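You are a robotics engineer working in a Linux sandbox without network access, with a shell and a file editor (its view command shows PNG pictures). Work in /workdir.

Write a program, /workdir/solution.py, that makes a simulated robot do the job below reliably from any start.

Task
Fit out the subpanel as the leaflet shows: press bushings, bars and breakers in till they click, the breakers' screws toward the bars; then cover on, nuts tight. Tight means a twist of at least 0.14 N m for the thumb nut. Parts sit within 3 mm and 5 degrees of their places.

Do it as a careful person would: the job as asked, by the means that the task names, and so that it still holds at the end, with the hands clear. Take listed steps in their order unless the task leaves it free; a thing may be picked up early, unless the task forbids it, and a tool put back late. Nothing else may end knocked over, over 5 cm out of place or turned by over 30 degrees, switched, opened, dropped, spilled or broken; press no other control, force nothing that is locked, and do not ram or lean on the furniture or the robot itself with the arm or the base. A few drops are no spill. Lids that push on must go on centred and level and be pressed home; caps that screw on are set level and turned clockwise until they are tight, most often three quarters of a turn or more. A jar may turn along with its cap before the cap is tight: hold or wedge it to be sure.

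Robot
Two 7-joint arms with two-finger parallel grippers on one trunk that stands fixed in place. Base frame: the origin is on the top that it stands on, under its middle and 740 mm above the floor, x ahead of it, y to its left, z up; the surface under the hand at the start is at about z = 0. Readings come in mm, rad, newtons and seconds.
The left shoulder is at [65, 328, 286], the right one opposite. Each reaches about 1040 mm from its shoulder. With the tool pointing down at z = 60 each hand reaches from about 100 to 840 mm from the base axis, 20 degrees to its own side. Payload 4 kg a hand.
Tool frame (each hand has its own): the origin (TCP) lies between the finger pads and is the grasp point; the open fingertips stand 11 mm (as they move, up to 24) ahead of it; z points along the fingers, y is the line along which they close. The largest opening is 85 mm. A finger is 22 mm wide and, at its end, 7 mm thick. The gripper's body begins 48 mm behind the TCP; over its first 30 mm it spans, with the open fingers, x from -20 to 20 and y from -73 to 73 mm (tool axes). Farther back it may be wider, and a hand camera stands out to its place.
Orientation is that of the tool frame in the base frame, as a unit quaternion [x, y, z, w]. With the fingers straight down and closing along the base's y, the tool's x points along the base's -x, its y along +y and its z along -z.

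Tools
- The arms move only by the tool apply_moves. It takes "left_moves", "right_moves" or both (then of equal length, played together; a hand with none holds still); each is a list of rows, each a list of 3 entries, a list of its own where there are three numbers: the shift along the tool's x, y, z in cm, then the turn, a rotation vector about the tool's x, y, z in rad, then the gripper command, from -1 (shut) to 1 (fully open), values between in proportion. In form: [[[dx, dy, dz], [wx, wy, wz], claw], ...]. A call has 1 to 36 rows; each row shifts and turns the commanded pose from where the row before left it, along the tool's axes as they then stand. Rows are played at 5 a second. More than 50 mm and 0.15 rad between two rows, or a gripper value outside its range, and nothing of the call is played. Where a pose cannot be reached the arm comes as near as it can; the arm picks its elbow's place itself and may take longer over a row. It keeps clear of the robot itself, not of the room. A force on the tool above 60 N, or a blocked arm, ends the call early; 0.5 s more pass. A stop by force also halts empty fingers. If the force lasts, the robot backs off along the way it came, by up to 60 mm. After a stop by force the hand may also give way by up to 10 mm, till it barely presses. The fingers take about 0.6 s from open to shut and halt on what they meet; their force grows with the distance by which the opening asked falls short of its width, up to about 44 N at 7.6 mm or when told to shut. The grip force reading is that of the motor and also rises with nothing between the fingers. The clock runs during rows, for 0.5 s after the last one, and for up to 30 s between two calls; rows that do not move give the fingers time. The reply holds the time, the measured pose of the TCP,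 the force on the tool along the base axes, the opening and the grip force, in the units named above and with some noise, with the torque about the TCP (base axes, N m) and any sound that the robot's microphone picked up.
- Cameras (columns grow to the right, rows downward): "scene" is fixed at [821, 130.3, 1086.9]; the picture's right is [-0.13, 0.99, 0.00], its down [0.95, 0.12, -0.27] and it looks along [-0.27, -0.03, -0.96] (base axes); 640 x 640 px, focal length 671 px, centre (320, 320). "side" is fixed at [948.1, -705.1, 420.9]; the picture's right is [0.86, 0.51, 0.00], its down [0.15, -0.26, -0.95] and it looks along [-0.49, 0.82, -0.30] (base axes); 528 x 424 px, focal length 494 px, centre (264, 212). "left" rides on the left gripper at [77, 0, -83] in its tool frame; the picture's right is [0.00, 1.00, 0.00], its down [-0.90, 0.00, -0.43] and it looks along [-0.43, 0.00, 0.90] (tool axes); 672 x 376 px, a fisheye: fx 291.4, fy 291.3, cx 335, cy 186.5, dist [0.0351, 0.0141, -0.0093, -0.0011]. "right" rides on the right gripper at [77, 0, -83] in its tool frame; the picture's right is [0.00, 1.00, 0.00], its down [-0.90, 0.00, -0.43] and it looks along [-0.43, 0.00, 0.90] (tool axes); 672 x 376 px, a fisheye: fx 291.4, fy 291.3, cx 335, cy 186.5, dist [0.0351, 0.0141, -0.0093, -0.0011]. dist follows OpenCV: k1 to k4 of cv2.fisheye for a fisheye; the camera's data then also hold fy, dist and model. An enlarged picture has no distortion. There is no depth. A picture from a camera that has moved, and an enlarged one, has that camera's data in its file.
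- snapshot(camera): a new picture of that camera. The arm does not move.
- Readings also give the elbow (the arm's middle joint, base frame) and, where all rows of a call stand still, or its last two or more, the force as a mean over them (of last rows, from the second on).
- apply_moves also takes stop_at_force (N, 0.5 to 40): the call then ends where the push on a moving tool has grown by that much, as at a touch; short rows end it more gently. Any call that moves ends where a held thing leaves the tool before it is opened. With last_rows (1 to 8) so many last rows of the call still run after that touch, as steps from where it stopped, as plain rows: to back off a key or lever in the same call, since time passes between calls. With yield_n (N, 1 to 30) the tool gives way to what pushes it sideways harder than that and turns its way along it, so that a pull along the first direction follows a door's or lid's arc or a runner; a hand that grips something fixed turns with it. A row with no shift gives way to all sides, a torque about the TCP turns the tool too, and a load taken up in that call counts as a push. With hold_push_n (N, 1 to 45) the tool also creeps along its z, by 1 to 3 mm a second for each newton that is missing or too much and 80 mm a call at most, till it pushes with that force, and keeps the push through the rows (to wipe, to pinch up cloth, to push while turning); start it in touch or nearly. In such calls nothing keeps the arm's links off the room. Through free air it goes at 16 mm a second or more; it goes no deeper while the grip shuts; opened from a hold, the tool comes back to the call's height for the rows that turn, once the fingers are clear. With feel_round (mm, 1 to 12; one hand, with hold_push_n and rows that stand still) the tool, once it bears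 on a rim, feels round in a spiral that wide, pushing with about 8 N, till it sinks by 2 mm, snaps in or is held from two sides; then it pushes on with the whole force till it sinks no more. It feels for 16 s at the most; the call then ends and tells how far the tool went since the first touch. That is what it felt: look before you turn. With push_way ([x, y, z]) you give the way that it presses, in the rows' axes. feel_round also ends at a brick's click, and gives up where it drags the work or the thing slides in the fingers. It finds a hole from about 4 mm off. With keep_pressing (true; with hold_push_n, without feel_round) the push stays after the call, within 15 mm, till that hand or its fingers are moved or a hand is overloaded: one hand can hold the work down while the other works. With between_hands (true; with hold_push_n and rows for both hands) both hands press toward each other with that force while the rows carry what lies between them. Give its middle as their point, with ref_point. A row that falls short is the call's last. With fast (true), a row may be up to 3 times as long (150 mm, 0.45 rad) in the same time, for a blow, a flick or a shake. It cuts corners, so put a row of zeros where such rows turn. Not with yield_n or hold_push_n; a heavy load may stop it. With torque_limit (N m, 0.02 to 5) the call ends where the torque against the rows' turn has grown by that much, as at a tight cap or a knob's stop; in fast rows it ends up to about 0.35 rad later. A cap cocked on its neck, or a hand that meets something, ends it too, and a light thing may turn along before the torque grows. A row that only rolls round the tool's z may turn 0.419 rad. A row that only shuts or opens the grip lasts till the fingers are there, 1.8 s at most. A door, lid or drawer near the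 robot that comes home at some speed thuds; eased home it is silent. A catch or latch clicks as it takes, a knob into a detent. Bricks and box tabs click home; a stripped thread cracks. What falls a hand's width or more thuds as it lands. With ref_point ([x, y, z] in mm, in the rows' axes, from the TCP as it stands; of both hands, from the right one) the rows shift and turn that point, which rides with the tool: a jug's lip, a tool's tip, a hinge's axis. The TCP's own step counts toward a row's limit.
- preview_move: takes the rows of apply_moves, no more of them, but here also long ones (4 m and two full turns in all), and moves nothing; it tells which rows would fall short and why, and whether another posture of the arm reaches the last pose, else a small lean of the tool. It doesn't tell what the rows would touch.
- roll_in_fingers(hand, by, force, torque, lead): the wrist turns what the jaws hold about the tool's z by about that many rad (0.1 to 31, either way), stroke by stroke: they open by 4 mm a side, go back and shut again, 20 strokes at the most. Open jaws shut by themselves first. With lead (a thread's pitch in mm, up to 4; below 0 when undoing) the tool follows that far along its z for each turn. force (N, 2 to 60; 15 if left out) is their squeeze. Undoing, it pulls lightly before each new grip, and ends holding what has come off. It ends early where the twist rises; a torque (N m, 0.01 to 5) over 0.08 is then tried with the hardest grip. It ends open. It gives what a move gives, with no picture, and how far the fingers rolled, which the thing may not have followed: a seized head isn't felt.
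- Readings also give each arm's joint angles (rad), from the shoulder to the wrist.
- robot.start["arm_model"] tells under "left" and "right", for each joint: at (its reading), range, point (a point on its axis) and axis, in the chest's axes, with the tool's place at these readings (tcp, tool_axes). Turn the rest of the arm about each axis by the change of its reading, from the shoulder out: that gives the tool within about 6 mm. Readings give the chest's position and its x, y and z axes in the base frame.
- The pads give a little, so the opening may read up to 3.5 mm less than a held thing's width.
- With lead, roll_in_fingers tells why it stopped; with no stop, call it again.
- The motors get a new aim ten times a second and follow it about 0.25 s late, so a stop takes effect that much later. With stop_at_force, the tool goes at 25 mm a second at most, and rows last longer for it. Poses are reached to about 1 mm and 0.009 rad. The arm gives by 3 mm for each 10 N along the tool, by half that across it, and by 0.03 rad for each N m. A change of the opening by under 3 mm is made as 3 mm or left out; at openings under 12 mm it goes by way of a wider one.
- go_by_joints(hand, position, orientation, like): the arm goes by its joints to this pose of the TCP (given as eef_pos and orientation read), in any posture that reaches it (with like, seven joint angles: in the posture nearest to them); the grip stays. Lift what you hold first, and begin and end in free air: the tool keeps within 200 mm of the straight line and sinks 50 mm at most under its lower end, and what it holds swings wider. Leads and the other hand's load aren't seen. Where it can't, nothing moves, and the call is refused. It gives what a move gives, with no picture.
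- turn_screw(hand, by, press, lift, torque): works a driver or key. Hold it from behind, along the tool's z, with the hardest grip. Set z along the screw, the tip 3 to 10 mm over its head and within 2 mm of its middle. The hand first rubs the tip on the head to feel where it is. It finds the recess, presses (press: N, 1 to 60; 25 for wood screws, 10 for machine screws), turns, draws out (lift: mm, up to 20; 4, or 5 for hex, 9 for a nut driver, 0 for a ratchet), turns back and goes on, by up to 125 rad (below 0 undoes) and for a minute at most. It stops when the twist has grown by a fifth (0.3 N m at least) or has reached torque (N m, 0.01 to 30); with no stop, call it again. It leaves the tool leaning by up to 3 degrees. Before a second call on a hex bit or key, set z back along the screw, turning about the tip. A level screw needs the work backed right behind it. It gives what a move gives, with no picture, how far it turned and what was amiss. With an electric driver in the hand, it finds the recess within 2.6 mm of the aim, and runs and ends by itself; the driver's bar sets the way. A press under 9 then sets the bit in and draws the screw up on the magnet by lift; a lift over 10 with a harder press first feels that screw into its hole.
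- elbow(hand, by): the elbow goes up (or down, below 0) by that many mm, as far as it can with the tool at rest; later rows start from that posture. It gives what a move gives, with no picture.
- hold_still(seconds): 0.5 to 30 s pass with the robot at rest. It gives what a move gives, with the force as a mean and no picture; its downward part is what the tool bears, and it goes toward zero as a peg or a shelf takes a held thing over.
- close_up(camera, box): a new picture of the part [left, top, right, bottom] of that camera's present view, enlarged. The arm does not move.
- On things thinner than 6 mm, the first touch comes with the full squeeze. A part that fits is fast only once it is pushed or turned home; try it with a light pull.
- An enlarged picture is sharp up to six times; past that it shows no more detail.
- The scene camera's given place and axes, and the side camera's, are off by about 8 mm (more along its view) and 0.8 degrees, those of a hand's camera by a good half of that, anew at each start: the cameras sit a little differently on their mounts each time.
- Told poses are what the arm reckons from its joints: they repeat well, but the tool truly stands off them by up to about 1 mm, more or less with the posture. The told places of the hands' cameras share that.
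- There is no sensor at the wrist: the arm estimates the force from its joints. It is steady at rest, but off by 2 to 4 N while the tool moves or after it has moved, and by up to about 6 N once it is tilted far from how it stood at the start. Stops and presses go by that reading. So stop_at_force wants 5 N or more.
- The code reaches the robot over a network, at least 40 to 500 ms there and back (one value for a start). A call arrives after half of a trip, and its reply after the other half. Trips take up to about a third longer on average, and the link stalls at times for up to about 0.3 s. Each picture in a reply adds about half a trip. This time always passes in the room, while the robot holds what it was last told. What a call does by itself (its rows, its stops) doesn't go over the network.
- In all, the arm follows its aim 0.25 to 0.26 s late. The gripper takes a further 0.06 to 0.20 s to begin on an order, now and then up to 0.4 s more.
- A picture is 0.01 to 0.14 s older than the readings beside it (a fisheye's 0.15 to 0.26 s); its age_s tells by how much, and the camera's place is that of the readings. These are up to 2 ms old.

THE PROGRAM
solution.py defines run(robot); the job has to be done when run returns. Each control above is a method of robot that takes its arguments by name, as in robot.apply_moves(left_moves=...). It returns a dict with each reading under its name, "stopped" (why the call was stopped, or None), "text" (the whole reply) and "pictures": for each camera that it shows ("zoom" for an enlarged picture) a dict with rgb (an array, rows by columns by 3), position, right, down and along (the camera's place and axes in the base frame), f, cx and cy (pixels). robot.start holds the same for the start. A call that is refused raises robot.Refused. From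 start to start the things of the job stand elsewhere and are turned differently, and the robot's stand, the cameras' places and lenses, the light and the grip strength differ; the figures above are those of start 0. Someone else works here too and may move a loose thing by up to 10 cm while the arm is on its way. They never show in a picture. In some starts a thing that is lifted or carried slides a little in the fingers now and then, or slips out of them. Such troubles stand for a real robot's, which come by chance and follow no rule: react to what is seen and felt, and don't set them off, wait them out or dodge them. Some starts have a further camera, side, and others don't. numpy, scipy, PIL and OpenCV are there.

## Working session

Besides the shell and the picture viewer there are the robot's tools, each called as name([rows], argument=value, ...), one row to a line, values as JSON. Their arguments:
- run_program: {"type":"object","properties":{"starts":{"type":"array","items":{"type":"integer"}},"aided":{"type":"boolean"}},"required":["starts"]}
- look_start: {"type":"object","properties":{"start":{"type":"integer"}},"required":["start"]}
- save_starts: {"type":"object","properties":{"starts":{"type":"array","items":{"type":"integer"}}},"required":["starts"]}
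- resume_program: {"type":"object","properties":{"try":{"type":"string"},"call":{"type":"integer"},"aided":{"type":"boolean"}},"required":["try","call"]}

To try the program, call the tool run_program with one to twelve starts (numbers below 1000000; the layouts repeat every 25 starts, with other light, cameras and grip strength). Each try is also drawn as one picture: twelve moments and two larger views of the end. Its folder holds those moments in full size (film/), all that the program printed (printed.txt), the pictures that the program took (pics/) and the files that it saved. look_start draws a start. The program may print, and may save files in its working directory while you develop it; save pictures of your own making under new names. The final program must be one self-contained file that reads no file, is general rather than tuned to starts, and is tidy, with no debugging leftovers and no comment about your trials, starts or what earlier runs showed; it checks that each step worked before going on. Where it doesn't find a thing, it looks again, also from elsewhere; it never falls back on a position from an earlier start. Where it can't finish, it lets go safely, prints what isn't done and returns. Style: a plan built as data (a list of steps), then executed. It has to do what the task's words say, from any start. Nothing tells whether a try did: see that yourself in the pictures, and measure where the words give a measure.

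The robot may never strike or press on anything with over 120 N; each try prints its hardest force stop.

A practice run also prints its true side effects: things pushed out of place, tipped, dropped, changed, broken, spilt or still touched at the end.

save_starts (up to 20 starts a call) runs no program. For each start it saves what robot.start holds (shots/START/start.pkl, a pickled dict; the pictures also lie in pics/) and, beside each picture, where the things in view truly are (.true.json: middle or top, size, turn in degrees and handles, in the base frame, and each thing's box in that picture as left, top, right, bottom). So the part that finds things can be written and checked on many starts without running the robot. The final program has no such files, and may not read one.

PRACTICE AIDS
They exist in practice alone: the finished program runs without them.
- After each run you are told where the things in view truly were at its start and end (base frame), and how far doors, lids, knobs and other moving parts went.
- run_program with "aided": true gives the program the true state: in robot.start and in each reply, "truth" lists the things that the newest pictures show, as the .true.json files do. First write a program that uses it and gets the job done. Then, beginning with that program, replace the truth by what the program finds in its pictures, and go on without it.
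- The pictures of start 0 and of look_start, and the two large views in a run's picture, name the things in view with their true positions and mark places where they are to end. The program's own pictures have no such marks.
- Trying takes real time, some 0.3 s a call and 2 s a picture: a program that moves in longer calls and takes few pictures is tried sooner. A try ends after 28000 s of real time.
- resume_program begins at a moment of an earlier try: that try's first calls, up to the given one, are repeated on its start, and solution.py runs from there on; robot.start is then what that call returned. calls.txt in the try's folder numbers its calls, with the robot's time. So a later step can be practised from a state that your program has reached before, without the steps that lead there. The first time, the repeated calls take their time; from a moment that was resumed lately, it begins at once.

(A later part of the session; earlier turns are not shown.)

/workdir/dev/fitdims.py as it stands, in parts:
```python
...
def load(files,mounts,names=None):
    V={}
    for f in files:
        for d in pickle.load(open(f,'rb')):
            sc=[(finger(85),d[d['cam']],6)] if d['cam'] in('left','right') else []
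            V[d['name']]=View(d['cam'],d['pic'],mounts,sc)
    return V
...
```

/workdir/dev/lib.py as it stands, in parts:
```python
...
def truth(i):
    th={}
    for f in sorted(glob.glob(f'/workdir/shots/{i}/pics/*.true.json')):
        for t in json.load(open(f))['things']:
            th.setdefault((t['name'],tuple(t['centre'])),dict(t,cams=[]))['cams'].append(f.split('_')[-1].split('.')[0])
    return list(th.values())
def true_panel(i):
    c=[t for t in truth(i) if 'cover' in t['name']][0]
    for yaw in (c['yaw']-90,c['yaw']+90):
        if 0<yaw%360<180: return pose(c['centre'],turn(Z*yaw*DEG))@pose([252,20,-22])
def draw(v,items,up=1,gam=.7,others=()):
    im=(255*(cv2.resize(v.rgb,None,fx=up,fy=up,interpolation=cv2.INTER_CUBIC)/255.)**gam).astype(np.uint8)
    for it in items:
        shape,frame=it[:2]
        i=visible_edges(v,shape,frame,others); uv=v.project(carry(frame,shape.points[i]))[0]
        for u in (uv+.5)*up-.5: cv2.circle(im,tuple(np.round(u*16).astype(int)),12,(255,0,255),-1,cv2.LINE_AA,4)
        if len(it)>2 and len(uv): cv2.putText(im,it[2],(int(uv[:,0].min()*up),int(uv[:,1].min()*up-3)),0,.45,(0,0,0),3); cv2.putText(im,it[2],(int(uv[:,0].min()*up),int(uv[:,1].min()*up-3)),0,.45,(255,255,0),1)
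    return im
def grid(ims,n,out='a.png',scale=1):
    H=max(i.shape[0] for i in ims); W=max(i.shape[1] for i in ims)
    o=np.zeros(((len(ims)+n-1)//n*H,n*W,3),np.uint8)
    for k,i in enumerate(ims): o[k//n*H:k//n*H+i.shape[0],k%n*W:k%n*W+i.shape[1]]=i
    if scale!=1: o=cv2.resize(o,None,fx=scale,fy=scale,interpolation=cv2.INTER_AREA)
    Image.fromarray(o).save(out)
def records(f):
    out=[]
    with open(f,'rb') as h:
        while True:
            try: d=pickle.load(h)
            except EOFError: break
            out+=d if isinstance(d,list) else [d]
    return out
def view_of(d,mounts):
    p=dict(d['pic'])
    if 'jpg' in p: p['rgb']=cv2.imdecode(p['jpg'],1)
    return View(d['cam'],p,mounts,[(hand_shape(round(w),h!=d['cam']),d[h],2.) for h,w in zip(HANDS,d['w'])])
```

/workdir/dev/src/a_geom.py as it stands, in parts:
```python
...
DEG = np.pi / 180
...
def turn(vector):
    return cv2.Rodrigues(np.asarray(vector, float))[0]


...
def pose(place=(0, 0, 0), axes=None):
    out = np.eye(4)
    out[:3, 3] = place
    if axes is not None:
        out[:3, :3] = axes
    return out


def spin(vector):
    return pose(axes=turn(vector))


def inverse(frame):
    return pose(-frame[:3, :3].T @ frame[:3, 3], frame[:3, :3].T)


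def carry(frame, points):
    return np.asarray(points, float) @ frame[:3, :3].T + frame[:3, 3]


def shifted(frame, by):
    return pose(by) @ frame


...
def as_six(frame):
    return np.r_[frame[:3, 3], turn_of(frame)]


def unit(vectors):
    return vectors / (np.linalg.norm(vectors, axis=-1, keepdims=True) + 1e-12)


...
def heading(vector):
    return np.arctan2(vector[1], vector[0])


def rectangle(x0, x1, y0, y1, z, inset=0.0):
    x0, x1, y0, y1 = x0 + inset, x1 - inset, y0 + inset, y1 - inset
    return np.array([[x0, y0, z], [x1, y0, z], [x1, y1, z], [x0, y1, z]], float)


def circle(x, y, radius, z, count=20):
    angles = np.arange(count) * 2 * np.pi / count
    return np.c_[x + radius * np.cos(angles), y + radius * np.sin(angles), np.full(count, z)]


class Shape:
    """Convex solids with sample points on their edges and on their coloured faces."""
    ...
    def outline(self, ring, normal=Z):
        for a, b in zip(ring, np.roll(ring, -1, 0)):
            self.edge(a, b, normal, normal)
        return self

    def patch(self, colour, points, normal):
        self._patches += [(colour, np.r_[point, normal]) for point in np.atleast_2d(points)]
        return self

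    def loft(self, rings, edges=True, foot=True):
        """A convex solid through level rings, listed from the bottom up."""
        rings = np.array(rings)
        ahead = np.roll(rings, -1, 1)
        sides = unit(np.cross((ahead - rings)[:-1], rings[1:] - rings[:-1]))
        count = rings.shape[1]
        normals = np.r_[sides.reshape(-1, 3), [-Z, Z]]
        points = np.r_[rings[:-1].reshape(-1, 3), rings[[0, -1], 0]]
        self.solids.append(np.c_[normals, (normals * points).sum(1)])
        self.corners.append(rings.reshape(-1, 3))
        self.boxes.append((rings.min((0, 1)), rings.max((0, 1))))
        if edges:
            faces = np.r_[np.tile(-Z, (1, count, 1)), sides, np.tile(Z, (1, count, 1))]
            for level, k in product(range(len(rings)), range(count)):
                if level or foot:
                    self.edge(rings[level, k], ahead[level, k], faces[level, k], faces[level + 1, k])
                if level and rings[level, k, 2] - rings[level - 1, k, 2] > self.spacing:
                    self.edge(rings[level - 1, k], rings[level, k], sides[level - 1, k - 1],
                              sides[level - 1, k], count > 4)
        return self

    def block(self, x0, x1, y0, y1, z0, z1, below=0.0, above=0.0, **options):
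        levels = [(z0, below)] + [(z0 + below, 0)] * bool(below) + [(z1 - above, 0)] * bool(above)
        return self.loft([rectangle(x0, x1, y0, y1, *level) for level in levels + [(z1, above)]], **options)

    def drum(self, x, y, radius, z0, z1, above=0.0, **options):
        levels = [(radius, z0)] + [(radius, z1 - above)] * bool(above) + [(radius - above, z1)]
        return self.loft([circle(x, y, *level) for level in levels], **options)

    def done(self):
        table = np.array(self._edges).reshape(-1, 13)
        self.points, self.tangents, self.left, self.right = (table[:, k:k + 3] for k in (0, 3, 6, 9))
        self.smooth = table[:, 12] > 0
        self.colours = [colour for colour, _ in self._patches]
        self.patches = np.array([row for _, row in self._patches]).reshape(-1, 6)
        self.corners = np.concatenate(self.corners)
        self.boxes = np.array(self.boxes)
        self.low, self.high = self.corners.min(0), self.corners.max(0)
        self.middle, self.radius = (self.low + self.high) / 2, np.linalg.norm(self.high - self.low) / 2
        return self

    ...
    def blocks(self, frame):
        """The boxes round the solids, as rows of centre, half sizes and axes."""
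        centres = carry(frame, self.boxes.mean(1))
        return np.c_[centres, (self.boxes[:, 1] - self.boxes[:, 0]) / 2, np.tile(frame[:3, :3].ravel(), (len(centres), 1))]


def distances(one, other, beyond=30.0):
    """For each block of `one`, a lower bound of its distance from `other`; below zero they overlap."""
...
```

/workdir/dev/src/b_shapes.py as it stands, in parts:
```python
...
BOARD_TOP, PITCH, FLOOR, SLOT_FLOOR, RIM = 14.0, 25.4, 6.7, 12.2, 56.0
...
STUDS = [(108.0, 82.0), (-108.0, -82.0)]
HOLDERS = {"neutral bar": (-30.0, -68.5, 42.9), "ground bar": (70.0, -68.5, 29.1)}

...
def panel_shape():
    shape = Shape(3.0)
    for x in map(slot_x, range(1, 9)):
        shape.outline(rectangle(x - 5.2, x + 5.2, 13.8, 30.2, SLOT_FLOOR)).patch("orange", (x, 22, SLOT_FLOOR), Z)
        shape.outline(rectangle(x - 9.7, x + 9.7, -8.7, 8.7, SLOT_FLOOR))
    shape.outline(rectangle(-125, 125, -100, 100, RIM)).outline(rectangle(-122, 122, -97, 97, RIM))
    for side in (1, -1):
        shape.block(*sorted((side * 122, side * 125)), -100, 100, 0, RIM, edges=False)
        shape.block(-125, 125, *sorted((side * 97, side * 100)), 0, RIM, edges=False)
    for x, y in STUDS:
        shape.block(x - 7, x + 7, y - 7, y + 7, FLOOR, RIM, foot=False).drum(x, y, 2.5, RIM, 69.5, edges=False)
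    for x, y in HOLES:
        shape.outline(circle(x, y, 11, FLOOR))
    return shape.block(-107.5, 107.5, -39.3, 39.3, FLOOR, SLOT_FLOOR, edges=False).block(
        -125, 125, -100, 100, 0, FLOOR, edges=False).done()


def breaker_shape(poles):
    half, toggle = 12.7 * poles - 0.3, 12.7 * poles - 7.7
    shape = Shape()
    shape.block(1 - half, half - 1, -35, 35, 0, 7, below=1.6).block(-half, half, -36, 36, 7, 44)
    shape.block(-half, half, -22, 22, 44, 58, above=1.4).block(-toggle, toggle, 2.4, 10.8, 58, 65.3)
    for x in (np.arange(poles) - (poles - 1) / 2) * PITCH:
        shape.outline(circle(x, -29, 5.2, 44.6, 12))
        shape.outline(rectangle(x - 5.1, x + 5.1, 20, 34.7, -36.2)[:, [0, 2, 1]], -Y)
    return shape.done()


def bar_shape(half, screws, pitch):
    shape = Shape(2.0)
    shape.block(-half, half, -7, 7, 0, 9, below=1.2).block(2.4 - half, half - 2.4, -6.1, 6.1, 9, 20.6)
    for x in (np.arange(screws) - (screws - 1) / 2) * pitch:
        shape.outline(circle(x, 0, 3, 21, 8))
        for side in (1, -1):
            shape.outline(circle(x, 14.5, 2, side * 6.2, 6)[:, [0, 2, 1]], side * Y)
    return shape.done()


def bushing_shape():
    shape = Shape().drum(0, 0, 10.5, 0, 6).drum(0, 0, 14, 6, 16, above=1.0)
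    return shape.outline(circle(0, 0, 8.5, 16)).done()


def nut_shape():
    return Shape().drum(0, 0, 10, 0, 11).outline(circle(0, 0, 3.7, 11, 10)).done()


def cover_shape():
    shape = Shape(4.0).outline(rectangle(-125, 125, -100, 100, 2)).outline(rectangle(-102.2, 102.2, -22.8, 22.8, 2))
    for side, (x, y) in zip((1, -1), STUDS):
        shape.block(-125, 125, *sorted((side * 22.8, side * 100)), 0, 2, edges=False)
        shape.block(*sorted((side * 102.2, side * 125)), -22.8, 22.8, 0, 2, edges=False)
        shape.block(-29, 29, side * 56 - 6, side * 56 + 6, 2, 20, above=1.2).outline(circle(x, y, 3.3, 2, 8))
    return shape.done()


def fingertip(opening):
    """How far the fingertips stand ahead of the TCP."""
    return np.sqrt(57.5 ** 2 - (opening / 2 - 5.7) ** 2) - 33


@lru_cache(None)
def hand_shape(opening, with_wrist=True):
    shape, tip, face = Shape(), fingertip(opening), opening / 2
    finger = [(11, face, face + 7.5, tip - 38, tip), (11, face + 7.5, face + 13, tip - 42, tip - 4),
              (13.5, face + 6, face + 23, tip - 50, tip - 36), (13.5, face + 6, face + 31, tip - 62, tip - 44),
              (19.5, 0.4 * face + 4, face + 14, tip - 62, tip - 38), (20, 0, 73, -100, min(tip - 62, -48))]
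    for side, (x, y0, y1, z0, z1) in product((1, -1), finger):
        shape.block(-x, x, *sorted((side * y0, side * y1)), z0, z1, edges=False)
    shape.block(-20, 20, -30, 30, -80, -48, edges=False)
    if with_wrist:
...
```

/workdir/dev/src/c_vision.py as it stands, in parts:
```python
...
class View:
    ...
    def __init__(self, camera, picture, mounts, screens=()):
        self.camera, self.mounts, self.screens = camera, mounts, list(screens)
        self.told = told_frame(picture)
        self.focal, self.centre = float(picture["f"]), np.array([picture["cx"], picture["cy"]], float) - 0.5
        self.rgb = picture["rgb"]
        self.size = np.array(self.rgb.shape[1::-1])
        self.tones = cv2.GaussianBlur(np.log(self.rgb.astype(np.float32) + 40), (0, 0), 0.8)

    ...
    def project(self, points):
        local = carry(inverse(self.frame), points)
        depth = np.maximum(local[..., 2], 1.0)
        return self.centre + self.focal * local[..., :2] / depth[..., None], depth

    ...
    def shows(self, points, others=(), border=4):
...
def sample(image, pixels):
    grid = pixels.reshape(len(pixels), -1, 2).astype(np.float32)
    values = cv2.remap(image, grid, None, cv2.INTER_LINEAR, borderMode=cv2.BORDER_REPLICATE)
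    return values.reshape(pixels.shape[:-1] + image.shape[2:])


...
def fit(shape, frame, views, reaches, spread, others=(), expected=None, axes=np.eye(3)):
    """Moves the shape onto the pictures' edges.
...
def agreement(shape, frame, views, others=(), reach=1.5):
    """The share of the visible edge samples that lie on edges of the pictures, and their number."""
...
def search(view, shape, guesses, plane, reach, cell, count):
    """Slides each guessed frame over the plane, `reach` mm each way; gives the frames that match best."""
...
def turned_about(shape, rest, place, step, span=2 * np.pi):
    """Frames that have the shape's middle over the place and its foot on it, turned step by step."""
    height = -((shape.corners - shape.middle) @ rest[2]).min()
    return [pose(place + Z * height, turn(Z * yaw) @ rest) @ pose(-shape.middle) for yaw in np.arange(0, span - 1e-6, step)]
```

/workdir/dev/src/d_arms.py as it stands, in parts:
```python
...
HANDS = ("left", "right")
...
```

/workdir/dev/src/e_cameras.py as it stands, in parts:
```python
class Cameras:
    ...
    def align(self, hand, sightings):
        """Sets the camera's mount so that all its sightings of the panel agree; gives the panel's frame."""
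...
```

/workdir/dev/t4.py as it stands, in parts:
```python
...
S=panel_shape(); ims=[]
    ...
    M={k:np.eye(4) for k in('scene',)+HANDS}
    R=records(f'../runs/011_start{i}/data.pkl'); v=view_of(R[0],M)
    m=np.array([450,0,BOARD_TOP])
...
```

View /workdir/dev/a.png

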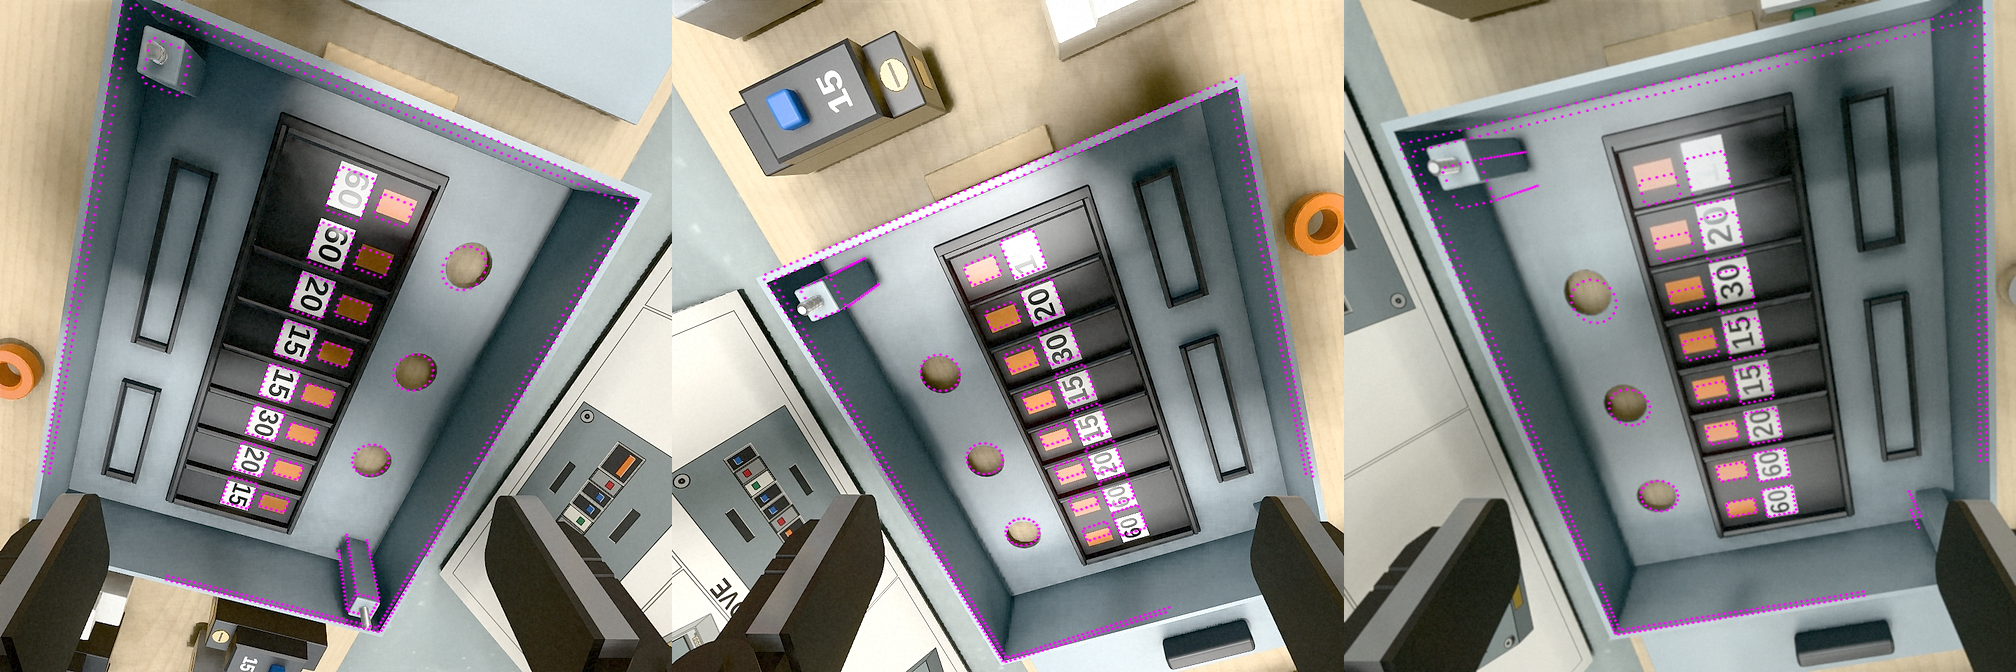

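```bash
cd /workdir/dev; cat >> src/c_vision.py <<'EOF'


def nearer_and_farther(view, shape, frame, offsets):
    sight = unit(carry(frame, shape.middle) - view.frame[:3, 3])
    return [shifted(frame, sight * offset) for offset in offsets]


def best_fit(shape, starts, views, reaches, spread, **options):
    """The best agreement and its frame, of the fits from several starts."""
    frames = [fit(shape, start, views, reaches, spread, **options) for start in starts]
    scores = [agreement(shape, frame, views, options.get("others", ()), max(reaches[-1], 1.5))[0] for frame in frames]
    return max(scores), frames[np.argmax(scores)]


def sight_panel(view, rough):
    """The panel's frame as an uncalibrated picture shows it."""
    guesses = [frame for yaw in (-3, -1.5, 0, 1.5, 3)
               for frame in nearer_and_farther(view, PANEL, rough @ spin(Z * yaw * DEG), (-16, -12, -8, -4, 0, 4, 8, 12, 16))]
    frame = search(view, PANEL, guesses, shifted(rough, Z * 20), 45, 1.5, 1)[0][1]
    for offsets in ((-6, -3, 0, 3, 6), (-3, 0, 3)):
        score, frame = best_fit(PANEL, nearer_and_farther(view, PANEL, frame, offsets), [view],
                                (6, 5, 4, 3, 3, 2, 2, 1.5, 1), (30, 30, 30, 0.02, 0.02, 0.1))
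    return score, frame
EOF
cat >> src/b_shapes.py <<'EOF'


PANEL = panel_shape()
EOF
cat > prep.py <<'EOF'
from lib import *
class FakeCams(Cameras):
    def __init__(s): s.mounts={k:np.eye(4) for k in('scene',)+HANDS}
def prep(folder):
    c=FakeCams(); M=c.mounts; S=PANEL
    R=records(folder+'/data.pkl'); v=view_of(R[0],M)
    m=np.array([450,0,BOARD_TOP])
    sc,P=best_fit(S,[F for _,F in search(v,S,turned_about(S,np.eye(3),m,4*DEG),pose(m+Z*25),300,3,6)],[v],[8,6,5,4,3,3,3],[30,30,.1,.01,.01,.2])
    ss={k:[] for k in M}; o=[]
    for d in R[1:]:
        if d['name'].startswith('panel'):
            v=view_of(d,M); a,F=sight_panel(v,P); ss[d['cam']].append((v.told,F)); o.append(a)
    Ps=[c.align(h,ss[h]) for h in HANDS if len(ss[h])==3]
    P=pose(np.mean([p[:3,3] for p in Ps],0),turn(Z*heading(sum(p[:3,0] for p in Ps))))
    told,seen=ss['scene'][0]; M['scene']=inverse(told)@P@inverse(seen)@told
    print(folder,np.array(o),[(as_six(inverse(true_panel(int(folder.split('start')[1])%25))@p)*[1,1,1,1e3,1e3,1e3]).round(1).tolist() for p in Ps])
    pickle.dump((M,P),open(folder+'/cal.pkl','wb'))
if __name__=='__main__':
    for f in sys.argv[1:]: t=time.time(); prep(f)
    print(time.time()-t)
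EOF
python prep.py ../runs/011_start*
cat > t5.py <<'EOF'
from lib import *
ims=[]
for i in (4,12):
    M,P=pickle.load(open(f'../runs/011_start{i}/cal.pkl','rb')); R=[view_of(d,M) for d in records(f'../runs/011_start{i}/data.pkl') if d['name'] in('tile','scene')]
    xs,ys=np.meshgrid(np.arange(-450,600.,1),np.arange(450,-300.,-1)); g=np.stack([xs,ys,0*xs],-1); im=np.zeros(g.shape,np.uint8)
    for v in [R[0],R[5]]+R[1:5]+R[6:]:
        u=v.project(carry(P,g))[0]; ok=((u>0)&(u<v.size-1)).all(2); im[ok]=sample(v.rgb,u)[ok]
    for x in range(-400,600,100):
        cv2.putText(im,str(x),(x+450,740),0,.4,(255,255,0))
        for y in range(-200,500,100): cv2.drawMarker(im,(x+450,450-y),(255,0,255),0,8); cv2.putText(im,str(y),(0,450-y),0,.4,(255,255,0))
    ims.append(im)
grid(ims,2)
EOF
python t5.py
```

```text
../runs/011_start1 [0.94 0.83 0.9  0.85 0.91 0.94 0.91] [[2.4, -0.2, -0.1, -0.7, -0.4, 5.1], [0.4, -0.8, 0.1, -0.9, -0.1, -1.1]]
../runs/011_start12 [0.94 0.88 0.92 0.9  0.92 0.93 0.9 ] [[-1.1, -0.1, -0.2, -1.0, 0.4, -0.9], [1.0, 0.5, 0.6, -1.2, -0.1, 3.5]]
../runs/011_start2 [0.96 0.9  0.92 0.87] [[-1.5, -1.0, 0.1, -2.3, 0.9, -6.2]]
../runs/011_start3 [0.93 0.9  0.91 0.89 0.92 0.93 0.9 ] [[1.6, -0.2, -0.1, 0.5, -0.4, -7.9], [0.2, 0.1, 0.5, 2.0, -0.7, -5.3]]
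../runs/011_start4 [0.95 0.89 0.92 0.92 0.92 0.92 0.91] [[-2.0, -2.0, -0.8, -0.4, 0.6, -5.1], [-0.6, 0.2, -0.1, -0.2, 1.0, -5.7]]
../runs/011_start5 [0.95 0.87 0.92 0.84] [[-0.8, 1.0, 0.2, -1.4, 0.3, -1.3]]
4.451573371887207
```

View /workdir/dev/a.png

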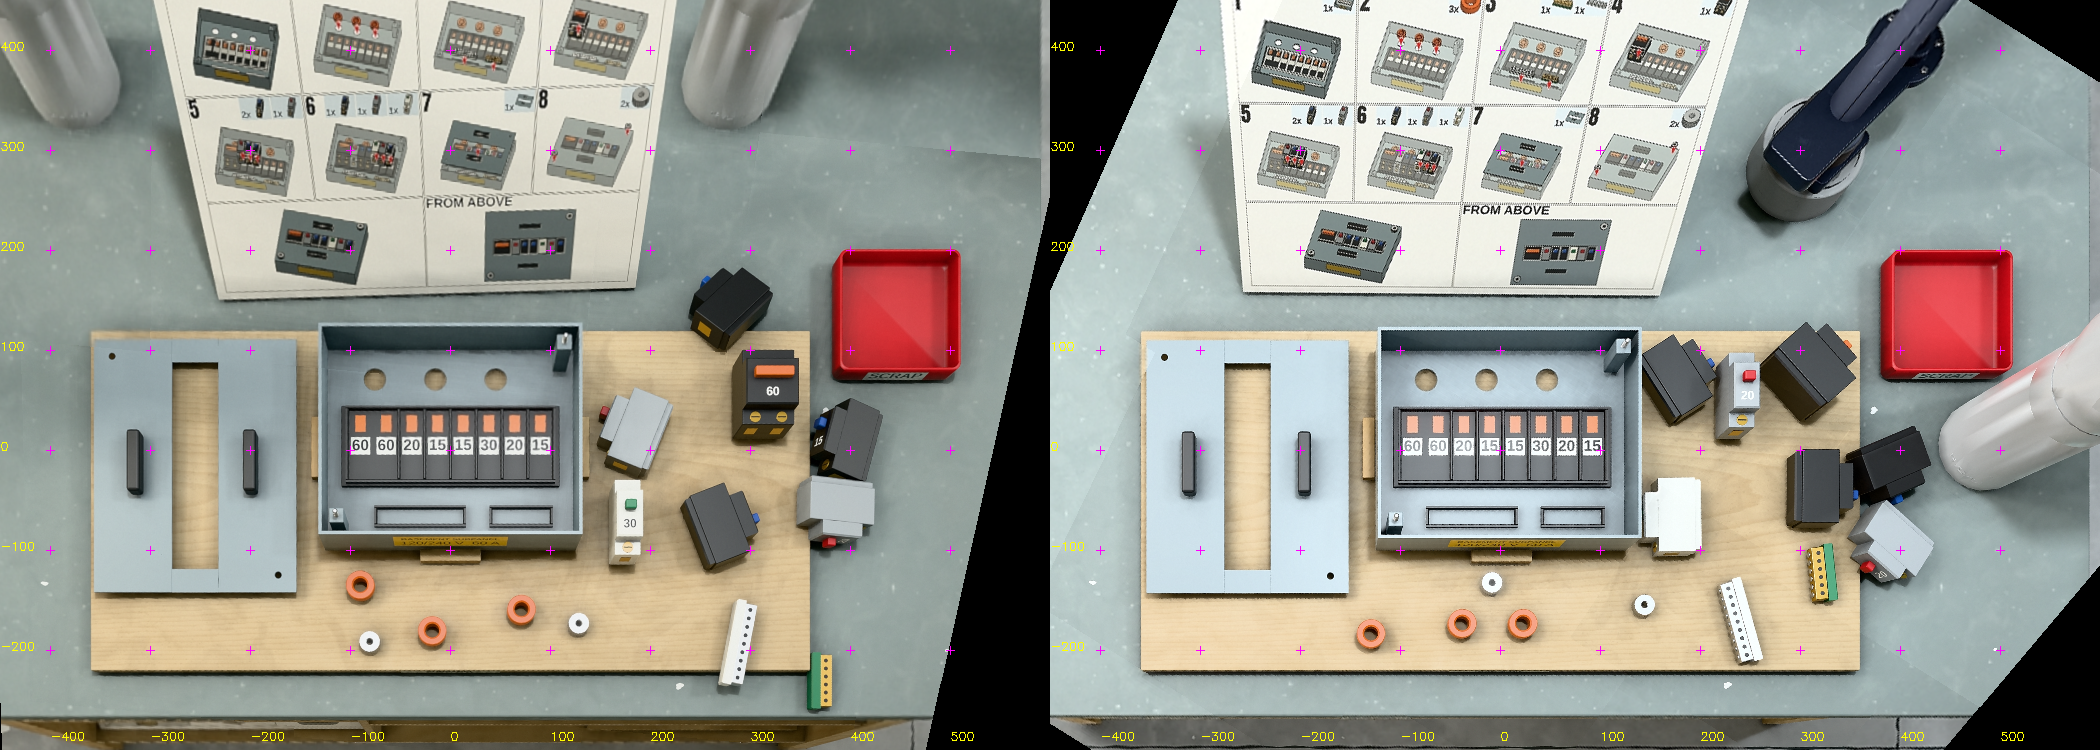

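```bash
cd /workdir/dev
python - <<'EOF'
s=open('src/a_geom.py').read()
a=s.index("    def patch("); b=s.index("    def loft(")
s=s[:a]+'''    def paint(self, label, low, high, normal):
        """Marks a face by four points within it."""
        low, high = np.array(low, float), np.array(high, float)
        for shares in ((0.25, 0.25, 0.25), (0.25, 0.75, 0.75), (0.75, 0.25, 0.75), (0.75, 0.75, 0.25)):
            self._patches.append((label, np.r_[low + shares * (high - low), normal]))
        return self

    def paint_box(self, label, low, high):
        for axis, (side, corner) in product(range(3), ((-1, low), (1, high))):
            flat = np.arange(3) == axis
            self.paint(label, np.where(flat, corner, low), np.where(flat, corner, high), side * flat)
        return self

'''+s[b:]
s=s.replace("        self.colours = [colour for colour, _ in self._patches]\n","        self.labels = np.array([label for label, _ in self._patches])\n")
open('src/a_geom.py','w').write(s)
s=open('src/b_shapes.py').read()
s=s.replace('''.patch("orange", (x, 22, SLOT_FLOOR), Z)
''','''
        shape.paint("mark", (x - 5, 14, SLOT_FLOOR), (x + 5, 30, SLOT_FLOOR), Z)
''')
s=s.replace('''        shape.outline(rectangle(x - 5.1, x + 5.1, 20, 34.7, -36.2)[:, [0, 2, 1]], -Y)
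    return shape.done()''','''        shape.outline(rectangle(x - 5.1, x + 5.1, 20, 34.7, -36.2)[:, [0, 2, 1]], -Y)
        shape.paint("metal", (x - 5, -36.2, 20), (x + 5, -36.2, 34), -Y)
        shape.paint("metal", (x - 4.5, -33.5, 44.6), (x + 4.5, -24.5, 44.6), Z)
    shape.paint_box("mark", (-toggle, 2.4, 58), (toggle, 10.8, 65.3))
    for side in (1, -1):
        shape.paint("body", (side * half, -36, 0), (side * half, 36, 44), side * X)
        shape.paint("body", (-half, side * 12, 58), (half, side * 22, 58), Z)
    return shape.paint("body", (-half, 36, 7), (half, 36, 44), Y).done()''')
s=s.replace('''side * Y)
    return shape.done()''','''side * Y)
    for side in (1, -1):
        shape.paint("mark", (-half, side * 7, 1), (half, side * 7, 9), side * Y)
        shape.paint("body", (-half, side * 6.1, 9), (half, side * 6.1, 12), side * Y)
        shape.paint("body", (-half, side * 3.5, 20.6), (half, side * 6, 20.6), Z)
    return shape.paint("mark", (-half, -7, 0), (half, 7, 0), -Z).done()''')
s=s.replace("    return shape.outline(circle(0, 0, 8.5, 16)).done()",'''    return shape.outline(circle(0, 0, 8.5, 16)).paint("body", (-15.4, -15.4, 16), (15.4, 15.4, 16), Z).done()''')
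s=s.replace("    return Shape().drum(0, 0, 10, 0, 11).outline(circle(0, 0, 3.7, 11, 10)).done()",'''    shape = Shape().drum(0, 0, 10.2, 0, 11).outline(circle(0, 0, 3.7, 11, 10))
    return shape.paint("body", (-10, -10, 11), (10, 10, 11), Z).done()''')
s=s.replace('''.outline(circle(x, y, 3.3, 2, 8))
    return shape.done()''','''.outline(circle(x, y, 3.3, 2, 8))
        shape.paint("body", (-125, side * 70, 2), (125, side * 100, 2), Z)
    return shape.done()


def leaflet_shape():
    return Shape(8.0).block(-210, 210, 0, 316, -3, 0, foot=False).paint("body", (-210, 2, 0), (210, 8, 0), Z).done()


def tray_shape():
    shape = Shape(4.0).block(-62, 62, -62, 62, 0, 30, foot=False)
    return shape.paint("body", (-60, -60, 30), (60, 60, 30), Z).done()


def bench_shape():
    """The table, the board, and the stops that hold the panel on it."""
    shape = Shape().block(-900, 900, -400, 900, -60, -BOARD_TOP).block(-360, 360, -220, 120, -BOARD_TOP, 0)
    return shape.block(-138, 138, -30, 30, 0, 6).block(-30, 30, -113, -100, 0, 12).done()''')
s=s.replace("shape = Shape().block(-900","shape = Shape(200.0).block(-900").replace("return shape.block(-138, 138, -30, 30, 0, 6).block(-30, 30, -113, -100, 0, 12).done()","return shape.block(-138, -125, -30, 30, 0, 12).block(125, 138, -30, 30, 0, 12).block(-30, 30, -113, -100, 0, 12).done()")
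s=s.replace("PANEL = panel_shape()\n",'''@dataclass(eq=False)
class Kind:
    name: str
    shape: Shape
    colours: dict
    rests: list
    count: int = 1


UPRIGHT, FULL = np.eye(3), 2 * np.pi
BREAKER_RESTS = [(UPRIGHT, FULL), (turn(Y * np.pi / 2), FULL), (turn(-Y * np.pi / 2), FULL)]
BAR_RESTS = [(UPRIGHT, np.pi), (turn(X * 94 * DEG), FULL)]
ROUND = [(UPRIGHT, 0.01)]
PANEL, BENCH, SINGLE = panel_shape(), bench_shape(), breaker_shape(1)
KINDS = {kind.name: kind for kind in (
    Kind("bushing", bushing_shape(), {"body": "orange"}, ROUND, 3),
    Kind("nut", nut_shape(), {"body": "silver"}, ROUND, 2),
    Kind("neutral bar", bar_shape(42, 9, 8.5), {"body": "silver", "mark": "white"}, BAR_RESTS),
    Kind("ground bar", bar_shape(28, 6, 8.0), {"body": "brass", "mark": "green"}, BAR_RESTS),
    Kind("60 A breaker", breaker_shape(2), {"body": "black", "mark": "orange", "metal": "brass"}, BREAKER_RESTS),
    Kind("30 A breaker", SINGLE, {"body": "white", "mark": "green", "metal": "brass"}, BREAKER_RESTS),
    Kind("20 A breaker", SINGLE, {"body": "grey", "mark": "red", "metal": "brass"}, BREAKER_RESTS, 2),
    Kind("15 A breaker", SINGLE, {"body": "black", "mark": "blue", "metal": "brass"}, BREAKER_RESTS, 3),
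    Kind("cover", cover_shape(), {"body": "grey"}, [(UPRIGHT, np.pi)]),
    Kind("leaflet", leaflet_shape(), {"body": "white"}, [(turn(X * 57 * DEG), FULL)]),
    Kind("tray", tray_shape(), {"body": "red"}, [(UPRIGHT, np.pi / 2)]))}
''')
open('src/b_shapes.py','w').write(s)
EOF
cat >> src/c_vision.py <<'EOF'


def settled(shape, frame, sight, ground):
    """The frame, slid along the line of sight until the shape rests on the ground."""
    for _ in range(3):
        room = distances(shape.blocks(frame), ground).min()
        frame = shifted(frame, sight * np.clip(room, -15, 15) / -sight[2])
    return frame


def patch_tones(view, shape, frame, others=()):
    """Label, redness, blueness and brightness of each marked point that the view shows."""
    points, normals = carry(frame, shape.patches[:, :3]), shape.patches[:, 3:] @ frame[:3, :3].T
    eye = view.frame[:3, 3]
    seen = ((unit(eye - points) * normals).sum(1) > 0.25) & view.shows(points, [(shape, frame, 0.0), *others])
    if not seen.any():
        return shape.labels[seen], np.zeros((0, 3))
    red, green, blue = np.log(np.exp(sample(view.tones, view.project(points[seen])[0])) - 30).T
    return shape.labels[seen], np.c_[red - green, blue - green, (red + green + blue) / 3 - view.brightness]
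EOF
sed -i 's/^        self.tones = cv2.GaussianBlur(np.log(self.rgb.astype(np.float32) + 40), (0, 0), 0.8)/&\n        self.brightness = np.log(np.percentile(self.rgb[::4, ::4].mean(2), 70) + 10)/' src/c_vision.py
cat > t6.py <<'EOF'
from lib import *
NAMES={'bush':'bushing','nut':'nut','neutral':'neutral bar','ground':'ground bar','double':'60 A breaker','white':'30 A breaker','grey':'20 A breaker','black':'15 A breaker','cover':'cover','leaflet':'leaflet'}
def kind_of(t): return next((KINDS[v] for k,v in NAMES.items() if k in t['name']),None)
if __name__=='__main__':
  ims=[]; stats={}
  for i in (3,4,12):
    M,P=pickle.load(open(f'../runs/011_start{i}/cal.pkl','rb')); V=[view_of(d,M) for d in records(f'../runs/011_start{i}/data.pkl') if d['name']=='tile']
    ground=BENCH.blocks(P); items={}
    for t in truth(i):
        k=kind_of(t)
        if k is None or k.name in('leaflet',): continue
        c=np.array(t['centre']); v=min(V[:4]+V[5:],key=lambda v:np.abs(v.project(c)[0]-320).max()); S=k.shape; t0=time.time()
        pl=np.r_[c[:2],14]
        g=[f for r,sp in k.rests for f in turned_about(S,r,pl,min(3/S.radius*2,.3),sp)]
        res=search(v,S,g,pose(pl+Z*20),12,1.5,4); t1=time.time(); out=[]
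        for sc,F in res:
            sight=unit(carry(F,S.middle)-v.frame[:3,3])
            for rs in((5,4,3,3),(3,2,2,1.5,1.5)):
                F=fit(S,settled(S,F,sight,ground),[v],rs,[10,10,2,.15,.15,.2])
            out.append((agreement(S,F,[v])[0],sc,F))
        out.sort(key=lambda o:-o[0]); F=out[0][2]
        print(i,k.name,t['tilt'],round(np.degrees(np.arccos(F[2,2]))),carry(F,S.middle)-c,np.array([o[:2] for o in out]).ravel(),'%.2f %.2f'%(t1-t0,time.time()-t1))
        items.setdefault(v,[]).append((S,F,'%s %.2f'%(k.name[:4],out[0][0])))
        for l,x in zip(*patch_tones(v,S,F)): stats.setdefault((k.colours[l],l),[]).append(x)
    ims+=[draw(v,items.get(v,[])) for v in V[2:4]]
  for k,x in stats.items():
    x=np.array(x); print(k,len(x),np.percentile(np.c_[np.degrees(np.arctan2(x[:,1],x[:,0])),np.hypot(x[:,0],x[:,1]),x[:,2]],[15,50,85],axis=0).T.ravel())
  grid(ims[0::2]+ims[1::2],3)
EOF
python t6.py
```

```text
3 cover 0 1 [-2.07  0.79 -2.84] [0.88 0.76 0.88 0.67 0.15 0.17 0.1  0.11] 0.22 0.13
3 bushing 0 9 [-2.55 -0.38  0.54] [0.66 0.69] 0.01 0.01
3 bushing 0 11 [-1.37  0.18  2.42] [0.74 0.68] 0.01 0.01
3 bushing 0 3 [-2.13 -0.6   0.48] [0.62 0.71] 0.01 0.01
3 neutral bar 94 91 [ 0.59 -0.53  4.09] [0.77 0.67 0.61 0.64 0.46 0.56 0.29 0.45] 0.05 0.08
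3 ground bar 94 93 [ 1.74 -0.98  0.79] [0.86 0.69 0.57 0.63 0.54 0.57 0.51 0.56] 0.03 0.07
3 60 A breaker 0 1 [ 2.03  1.54 -0.97] [0.8  0.7  0.66 0.62 0.43 0.47 0.37 0.46] 0.19 0.13
3 20 A breaker 0 1 [ 2.24  0.54 -0.44] [0.71 0.66 0.64 0.63 0.41 0.44 0.37 0.44] 0.20 0.13
3 15 A breaker 0 1 [ 2.28  0.6  -0.87] [0.72 0.67 0.63 0.6  0.35 0.38 0.32 0.39] 0.18 0.09
3 15 A breaker 0 1 [ 1.38  0.52 -0.57] [0.8  0.69 0.74 0.65 0.36 0.49 0.36 0.48] 0.15 0.09
3 30 A breaker 0 1 [ 1.43 -0.51  0.39] [0.65 0.56 0.56 0.52 0.32 0.35 0.29 0.35] 0.16 0.11
3 20 A breaker 77 96 [ 4.39 -6.15  7.44] [0.47 0.46 0.38 0.44 0.33 0.44 0.33 0.44] 0.19 0.12
3 15 A breaker 90 89 [2.21 1.13 0.42] [0.73 0.6  0.69 0.58 0.49 0.46 0.49 0.45] 0.16 0.09
3 nut 0 1 [ 1.69 -0.11 -0.14] [0.8  0.68] 0.00 0.01
3 nut 0 2 [-0.2   0.09  0.5 ] [0.7 0.7] 0.01 0.01
4 cover 0 1 [-1.66 -2.31 -5.66] [0.8  0.72 0.79 0.62 0.16 0.19 0.1  0.11] 0.17 0.15
4 bushing 0 2 [ 0.42 -1.92 -0.05] [0.75 0.75] 0.01 0.01
4 bushing 0 2 [ 1.27 -2.42  0.17] [0.74 0.71] 0.01 0.01
4 bushing 0 2 [ 0.85 -2.09  0.28] [0.74 0.73] 0.01 0.01
4 neutral bar 94 93 [ 2.63 -3.33  0.67] [0.68 0.56 0.41 0.52 0.39 0.5  0.24 0.41] 0.07 0.10
4 ground bar 94 92 [ 5.23 -7.29 13.49] [0.75 0.71 0.48 0.59 0.42 0.59 0.34 0.6 ] 0.03 0.06
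4 60 A breaker 0 0 [ 1.53 -0.29 -4.16] [0.81 0.72 0.69 0.63 0.41 0.46 0.37 0.46] 0.17 0.10
4 20 A breaker 90 89 [ 1.35 -0.7  -2.41] [0.73 0.66 0.68 0.58 0.31 0.43 0.29 0.43] 0.14 0.11
4 15 A breaker 73 89 [ 6.53 -4.83  6.9 ] [0.39 0.42 0.34 0.37 0.31 0.44 0.29 0.37] 0.19 0.12
4 15 A breaker 100 92 [ 6.4  -2.74  3.96] [0.45 0.53 0.4  0.54 0.35 0.43 0.3  0.42] 0.16 0.11
4 30 A breaker 0 1 [ 1.89 -1.77 -0.83] [0.62 0.66 0.55 0.61 0.26 0.31 0.22 0.31] 0.13 0.08
4 20 A breaker 90 89 [ 3.7  -2.75  1.83] [0.64 0.5  0.45 0.5  0.32 0.38 0.31 0.38] 0.14 0.09
4 15 A breaker 90 91 [ 2.01 -1.74 -2.29] [0.75 0.67 0.72 0.65 0.3  0.39 0.29 0.35] 0.15 0.09
4 nut 0 7 [ 0.25 -2.45  0.68] [0.77 0.72] 0.01 0.01
4 nut 0 9 [ 1.31 -2.05  1.38] [0.77 0.69] 0.01 0.01
12 cover 0 1 [-0.31 -0.44 -3.54] [0.88 0.73 0.22 0.17 0.13 0.11 0.12 0.11] 0.14 0.11
12 bushing 0 5 [-0.11 -0.67  1.03] [0.8  0.73] 0.01 0.01
12 bushing 0 10 [-1.6  -0.99  2.01] [0.81 0.73] 0.01 0.01
12 bushing 0 1 [ 0.05 -0.26  0.96] [0.82 0.73] 0.01 0.01
12 neutral bar 94 101 [-0.72 -0.19  2.25] [0.81 0.69 0.7  0.62 0.49 0.64 0.37 0.44] 0.05 0.08
12 ground bar 94 94 [-0.63 -1.02  0.66] [0.83 0.62 0.64 0.56 0.61 0.55 0.41 0.31] 0.03 0.07
12 60 A breaker 90 91 [ 1.52 -0.69  1.83] [0.85 0.73 0.84 0.74 0.47 0.49 0.46 0.48] 0.18 0.09
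12 20 A breaker 0 1 [-0.08 -1.19 -1.01] [0.73 0.65 0.66 0.64 0.36 0.41 0.36 0.42] 0.15 0.10
12 15 A breaker 95 91 [ 2.34 -2.12  2.15] [0.67 0.55 0.6  0.54 0.4  0.39 0.33 0.39] 0.16 0.09
12 15 A breaker 90 91 [ 0.64 -1.04  0.57] [0.8  0.7  0.74 0.7  0.43 0.41 0.42 0.41] 0.15 0.09
12 30 A breaker 90 89 [-1.15 -0.79  0.58] [0.64 0.4  0.61 0.37 0.42 0.3  0.25 0.31] 0.15 0.08
12 20 A breaker 83 81 [-0.63 -0.66 -0.03] [0.67 0.46 0.49 0.49 0.35 0.38 0.34 0.39] 0.15 0.09
12 15 A breaker 90 91 [-0.72 -0.49 -0.77] [0.79 0.72 0.73 0.68 0.5  0.49 0.49 0.47] 0.15 0.09
12 nut 0 1 [ 0.2  -0.18  0.15] [0.78 0.7 ] 0.00 0.01
12 nut 0 1 [-0.03 -0.21 -0.26] [0.82 0.73] 0.00 0.01
('grey', np.str_('body')) 91 [-145.11  -64.99  164.17    0.03    0.06    0.11   -0.73    0.03    0.2 ]
('orange', np.str_('body')) 36 [-26.33 -25.07 -23.52   0.41   0.43   0.47  -0.14  -0.11  -0.06]
('white', np.str_('mark')) 16 [-105.9   -72.21  117.03    0.02    0.03    0.11    0.06    0.22    0.27]
('silver', np.str_('body')) 36 [-169.65  -77.62  165.57    0.01    0.02    0.03    0.18    0.23    0.3 ]
('green', np.str_('mark')) 32 [-158.13 -151.91 -138.2     0.41    0.63    0.7    -0.81   -0.46   -0.29]
('brass', np.str_('body')) 20 [-82.91 -75.82 -72.63   0.4    0.65   0.82  -0.88  -0.24  -0.08]
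('brass', np.str_('metal')) 97 [-81.97 -75.42 -71.23   0.29   0.84   1.23  -0.91  -0.51  -0.03]
('orange', np.str_('mark')) 25 [-59.34 -53.93 -32.54   0.61   1.15   1.49  -1.29  -0.65  -0.08]
('black', np.str_('body')) 92 [-113.27  -69.47  151.96    0.03    0.06    0.46   -1.45   -0.71   -0.54]
('red', np.str_('mark')) 64 [-87.67  -5.43   3.3    0.06   0.91   1.51  -1.77  -0.93  -0.34]
('blue', np.str_('mark')) 57 [123.47 139.18 146.95   0.36   0.76   1.11  -1.46  -0.81  -0.33]
('white', np.str_('body')) 25 [-126.1   -83.44  -70.49    0.02    0.04    0.19   -0.32    0.2     0.27]
```

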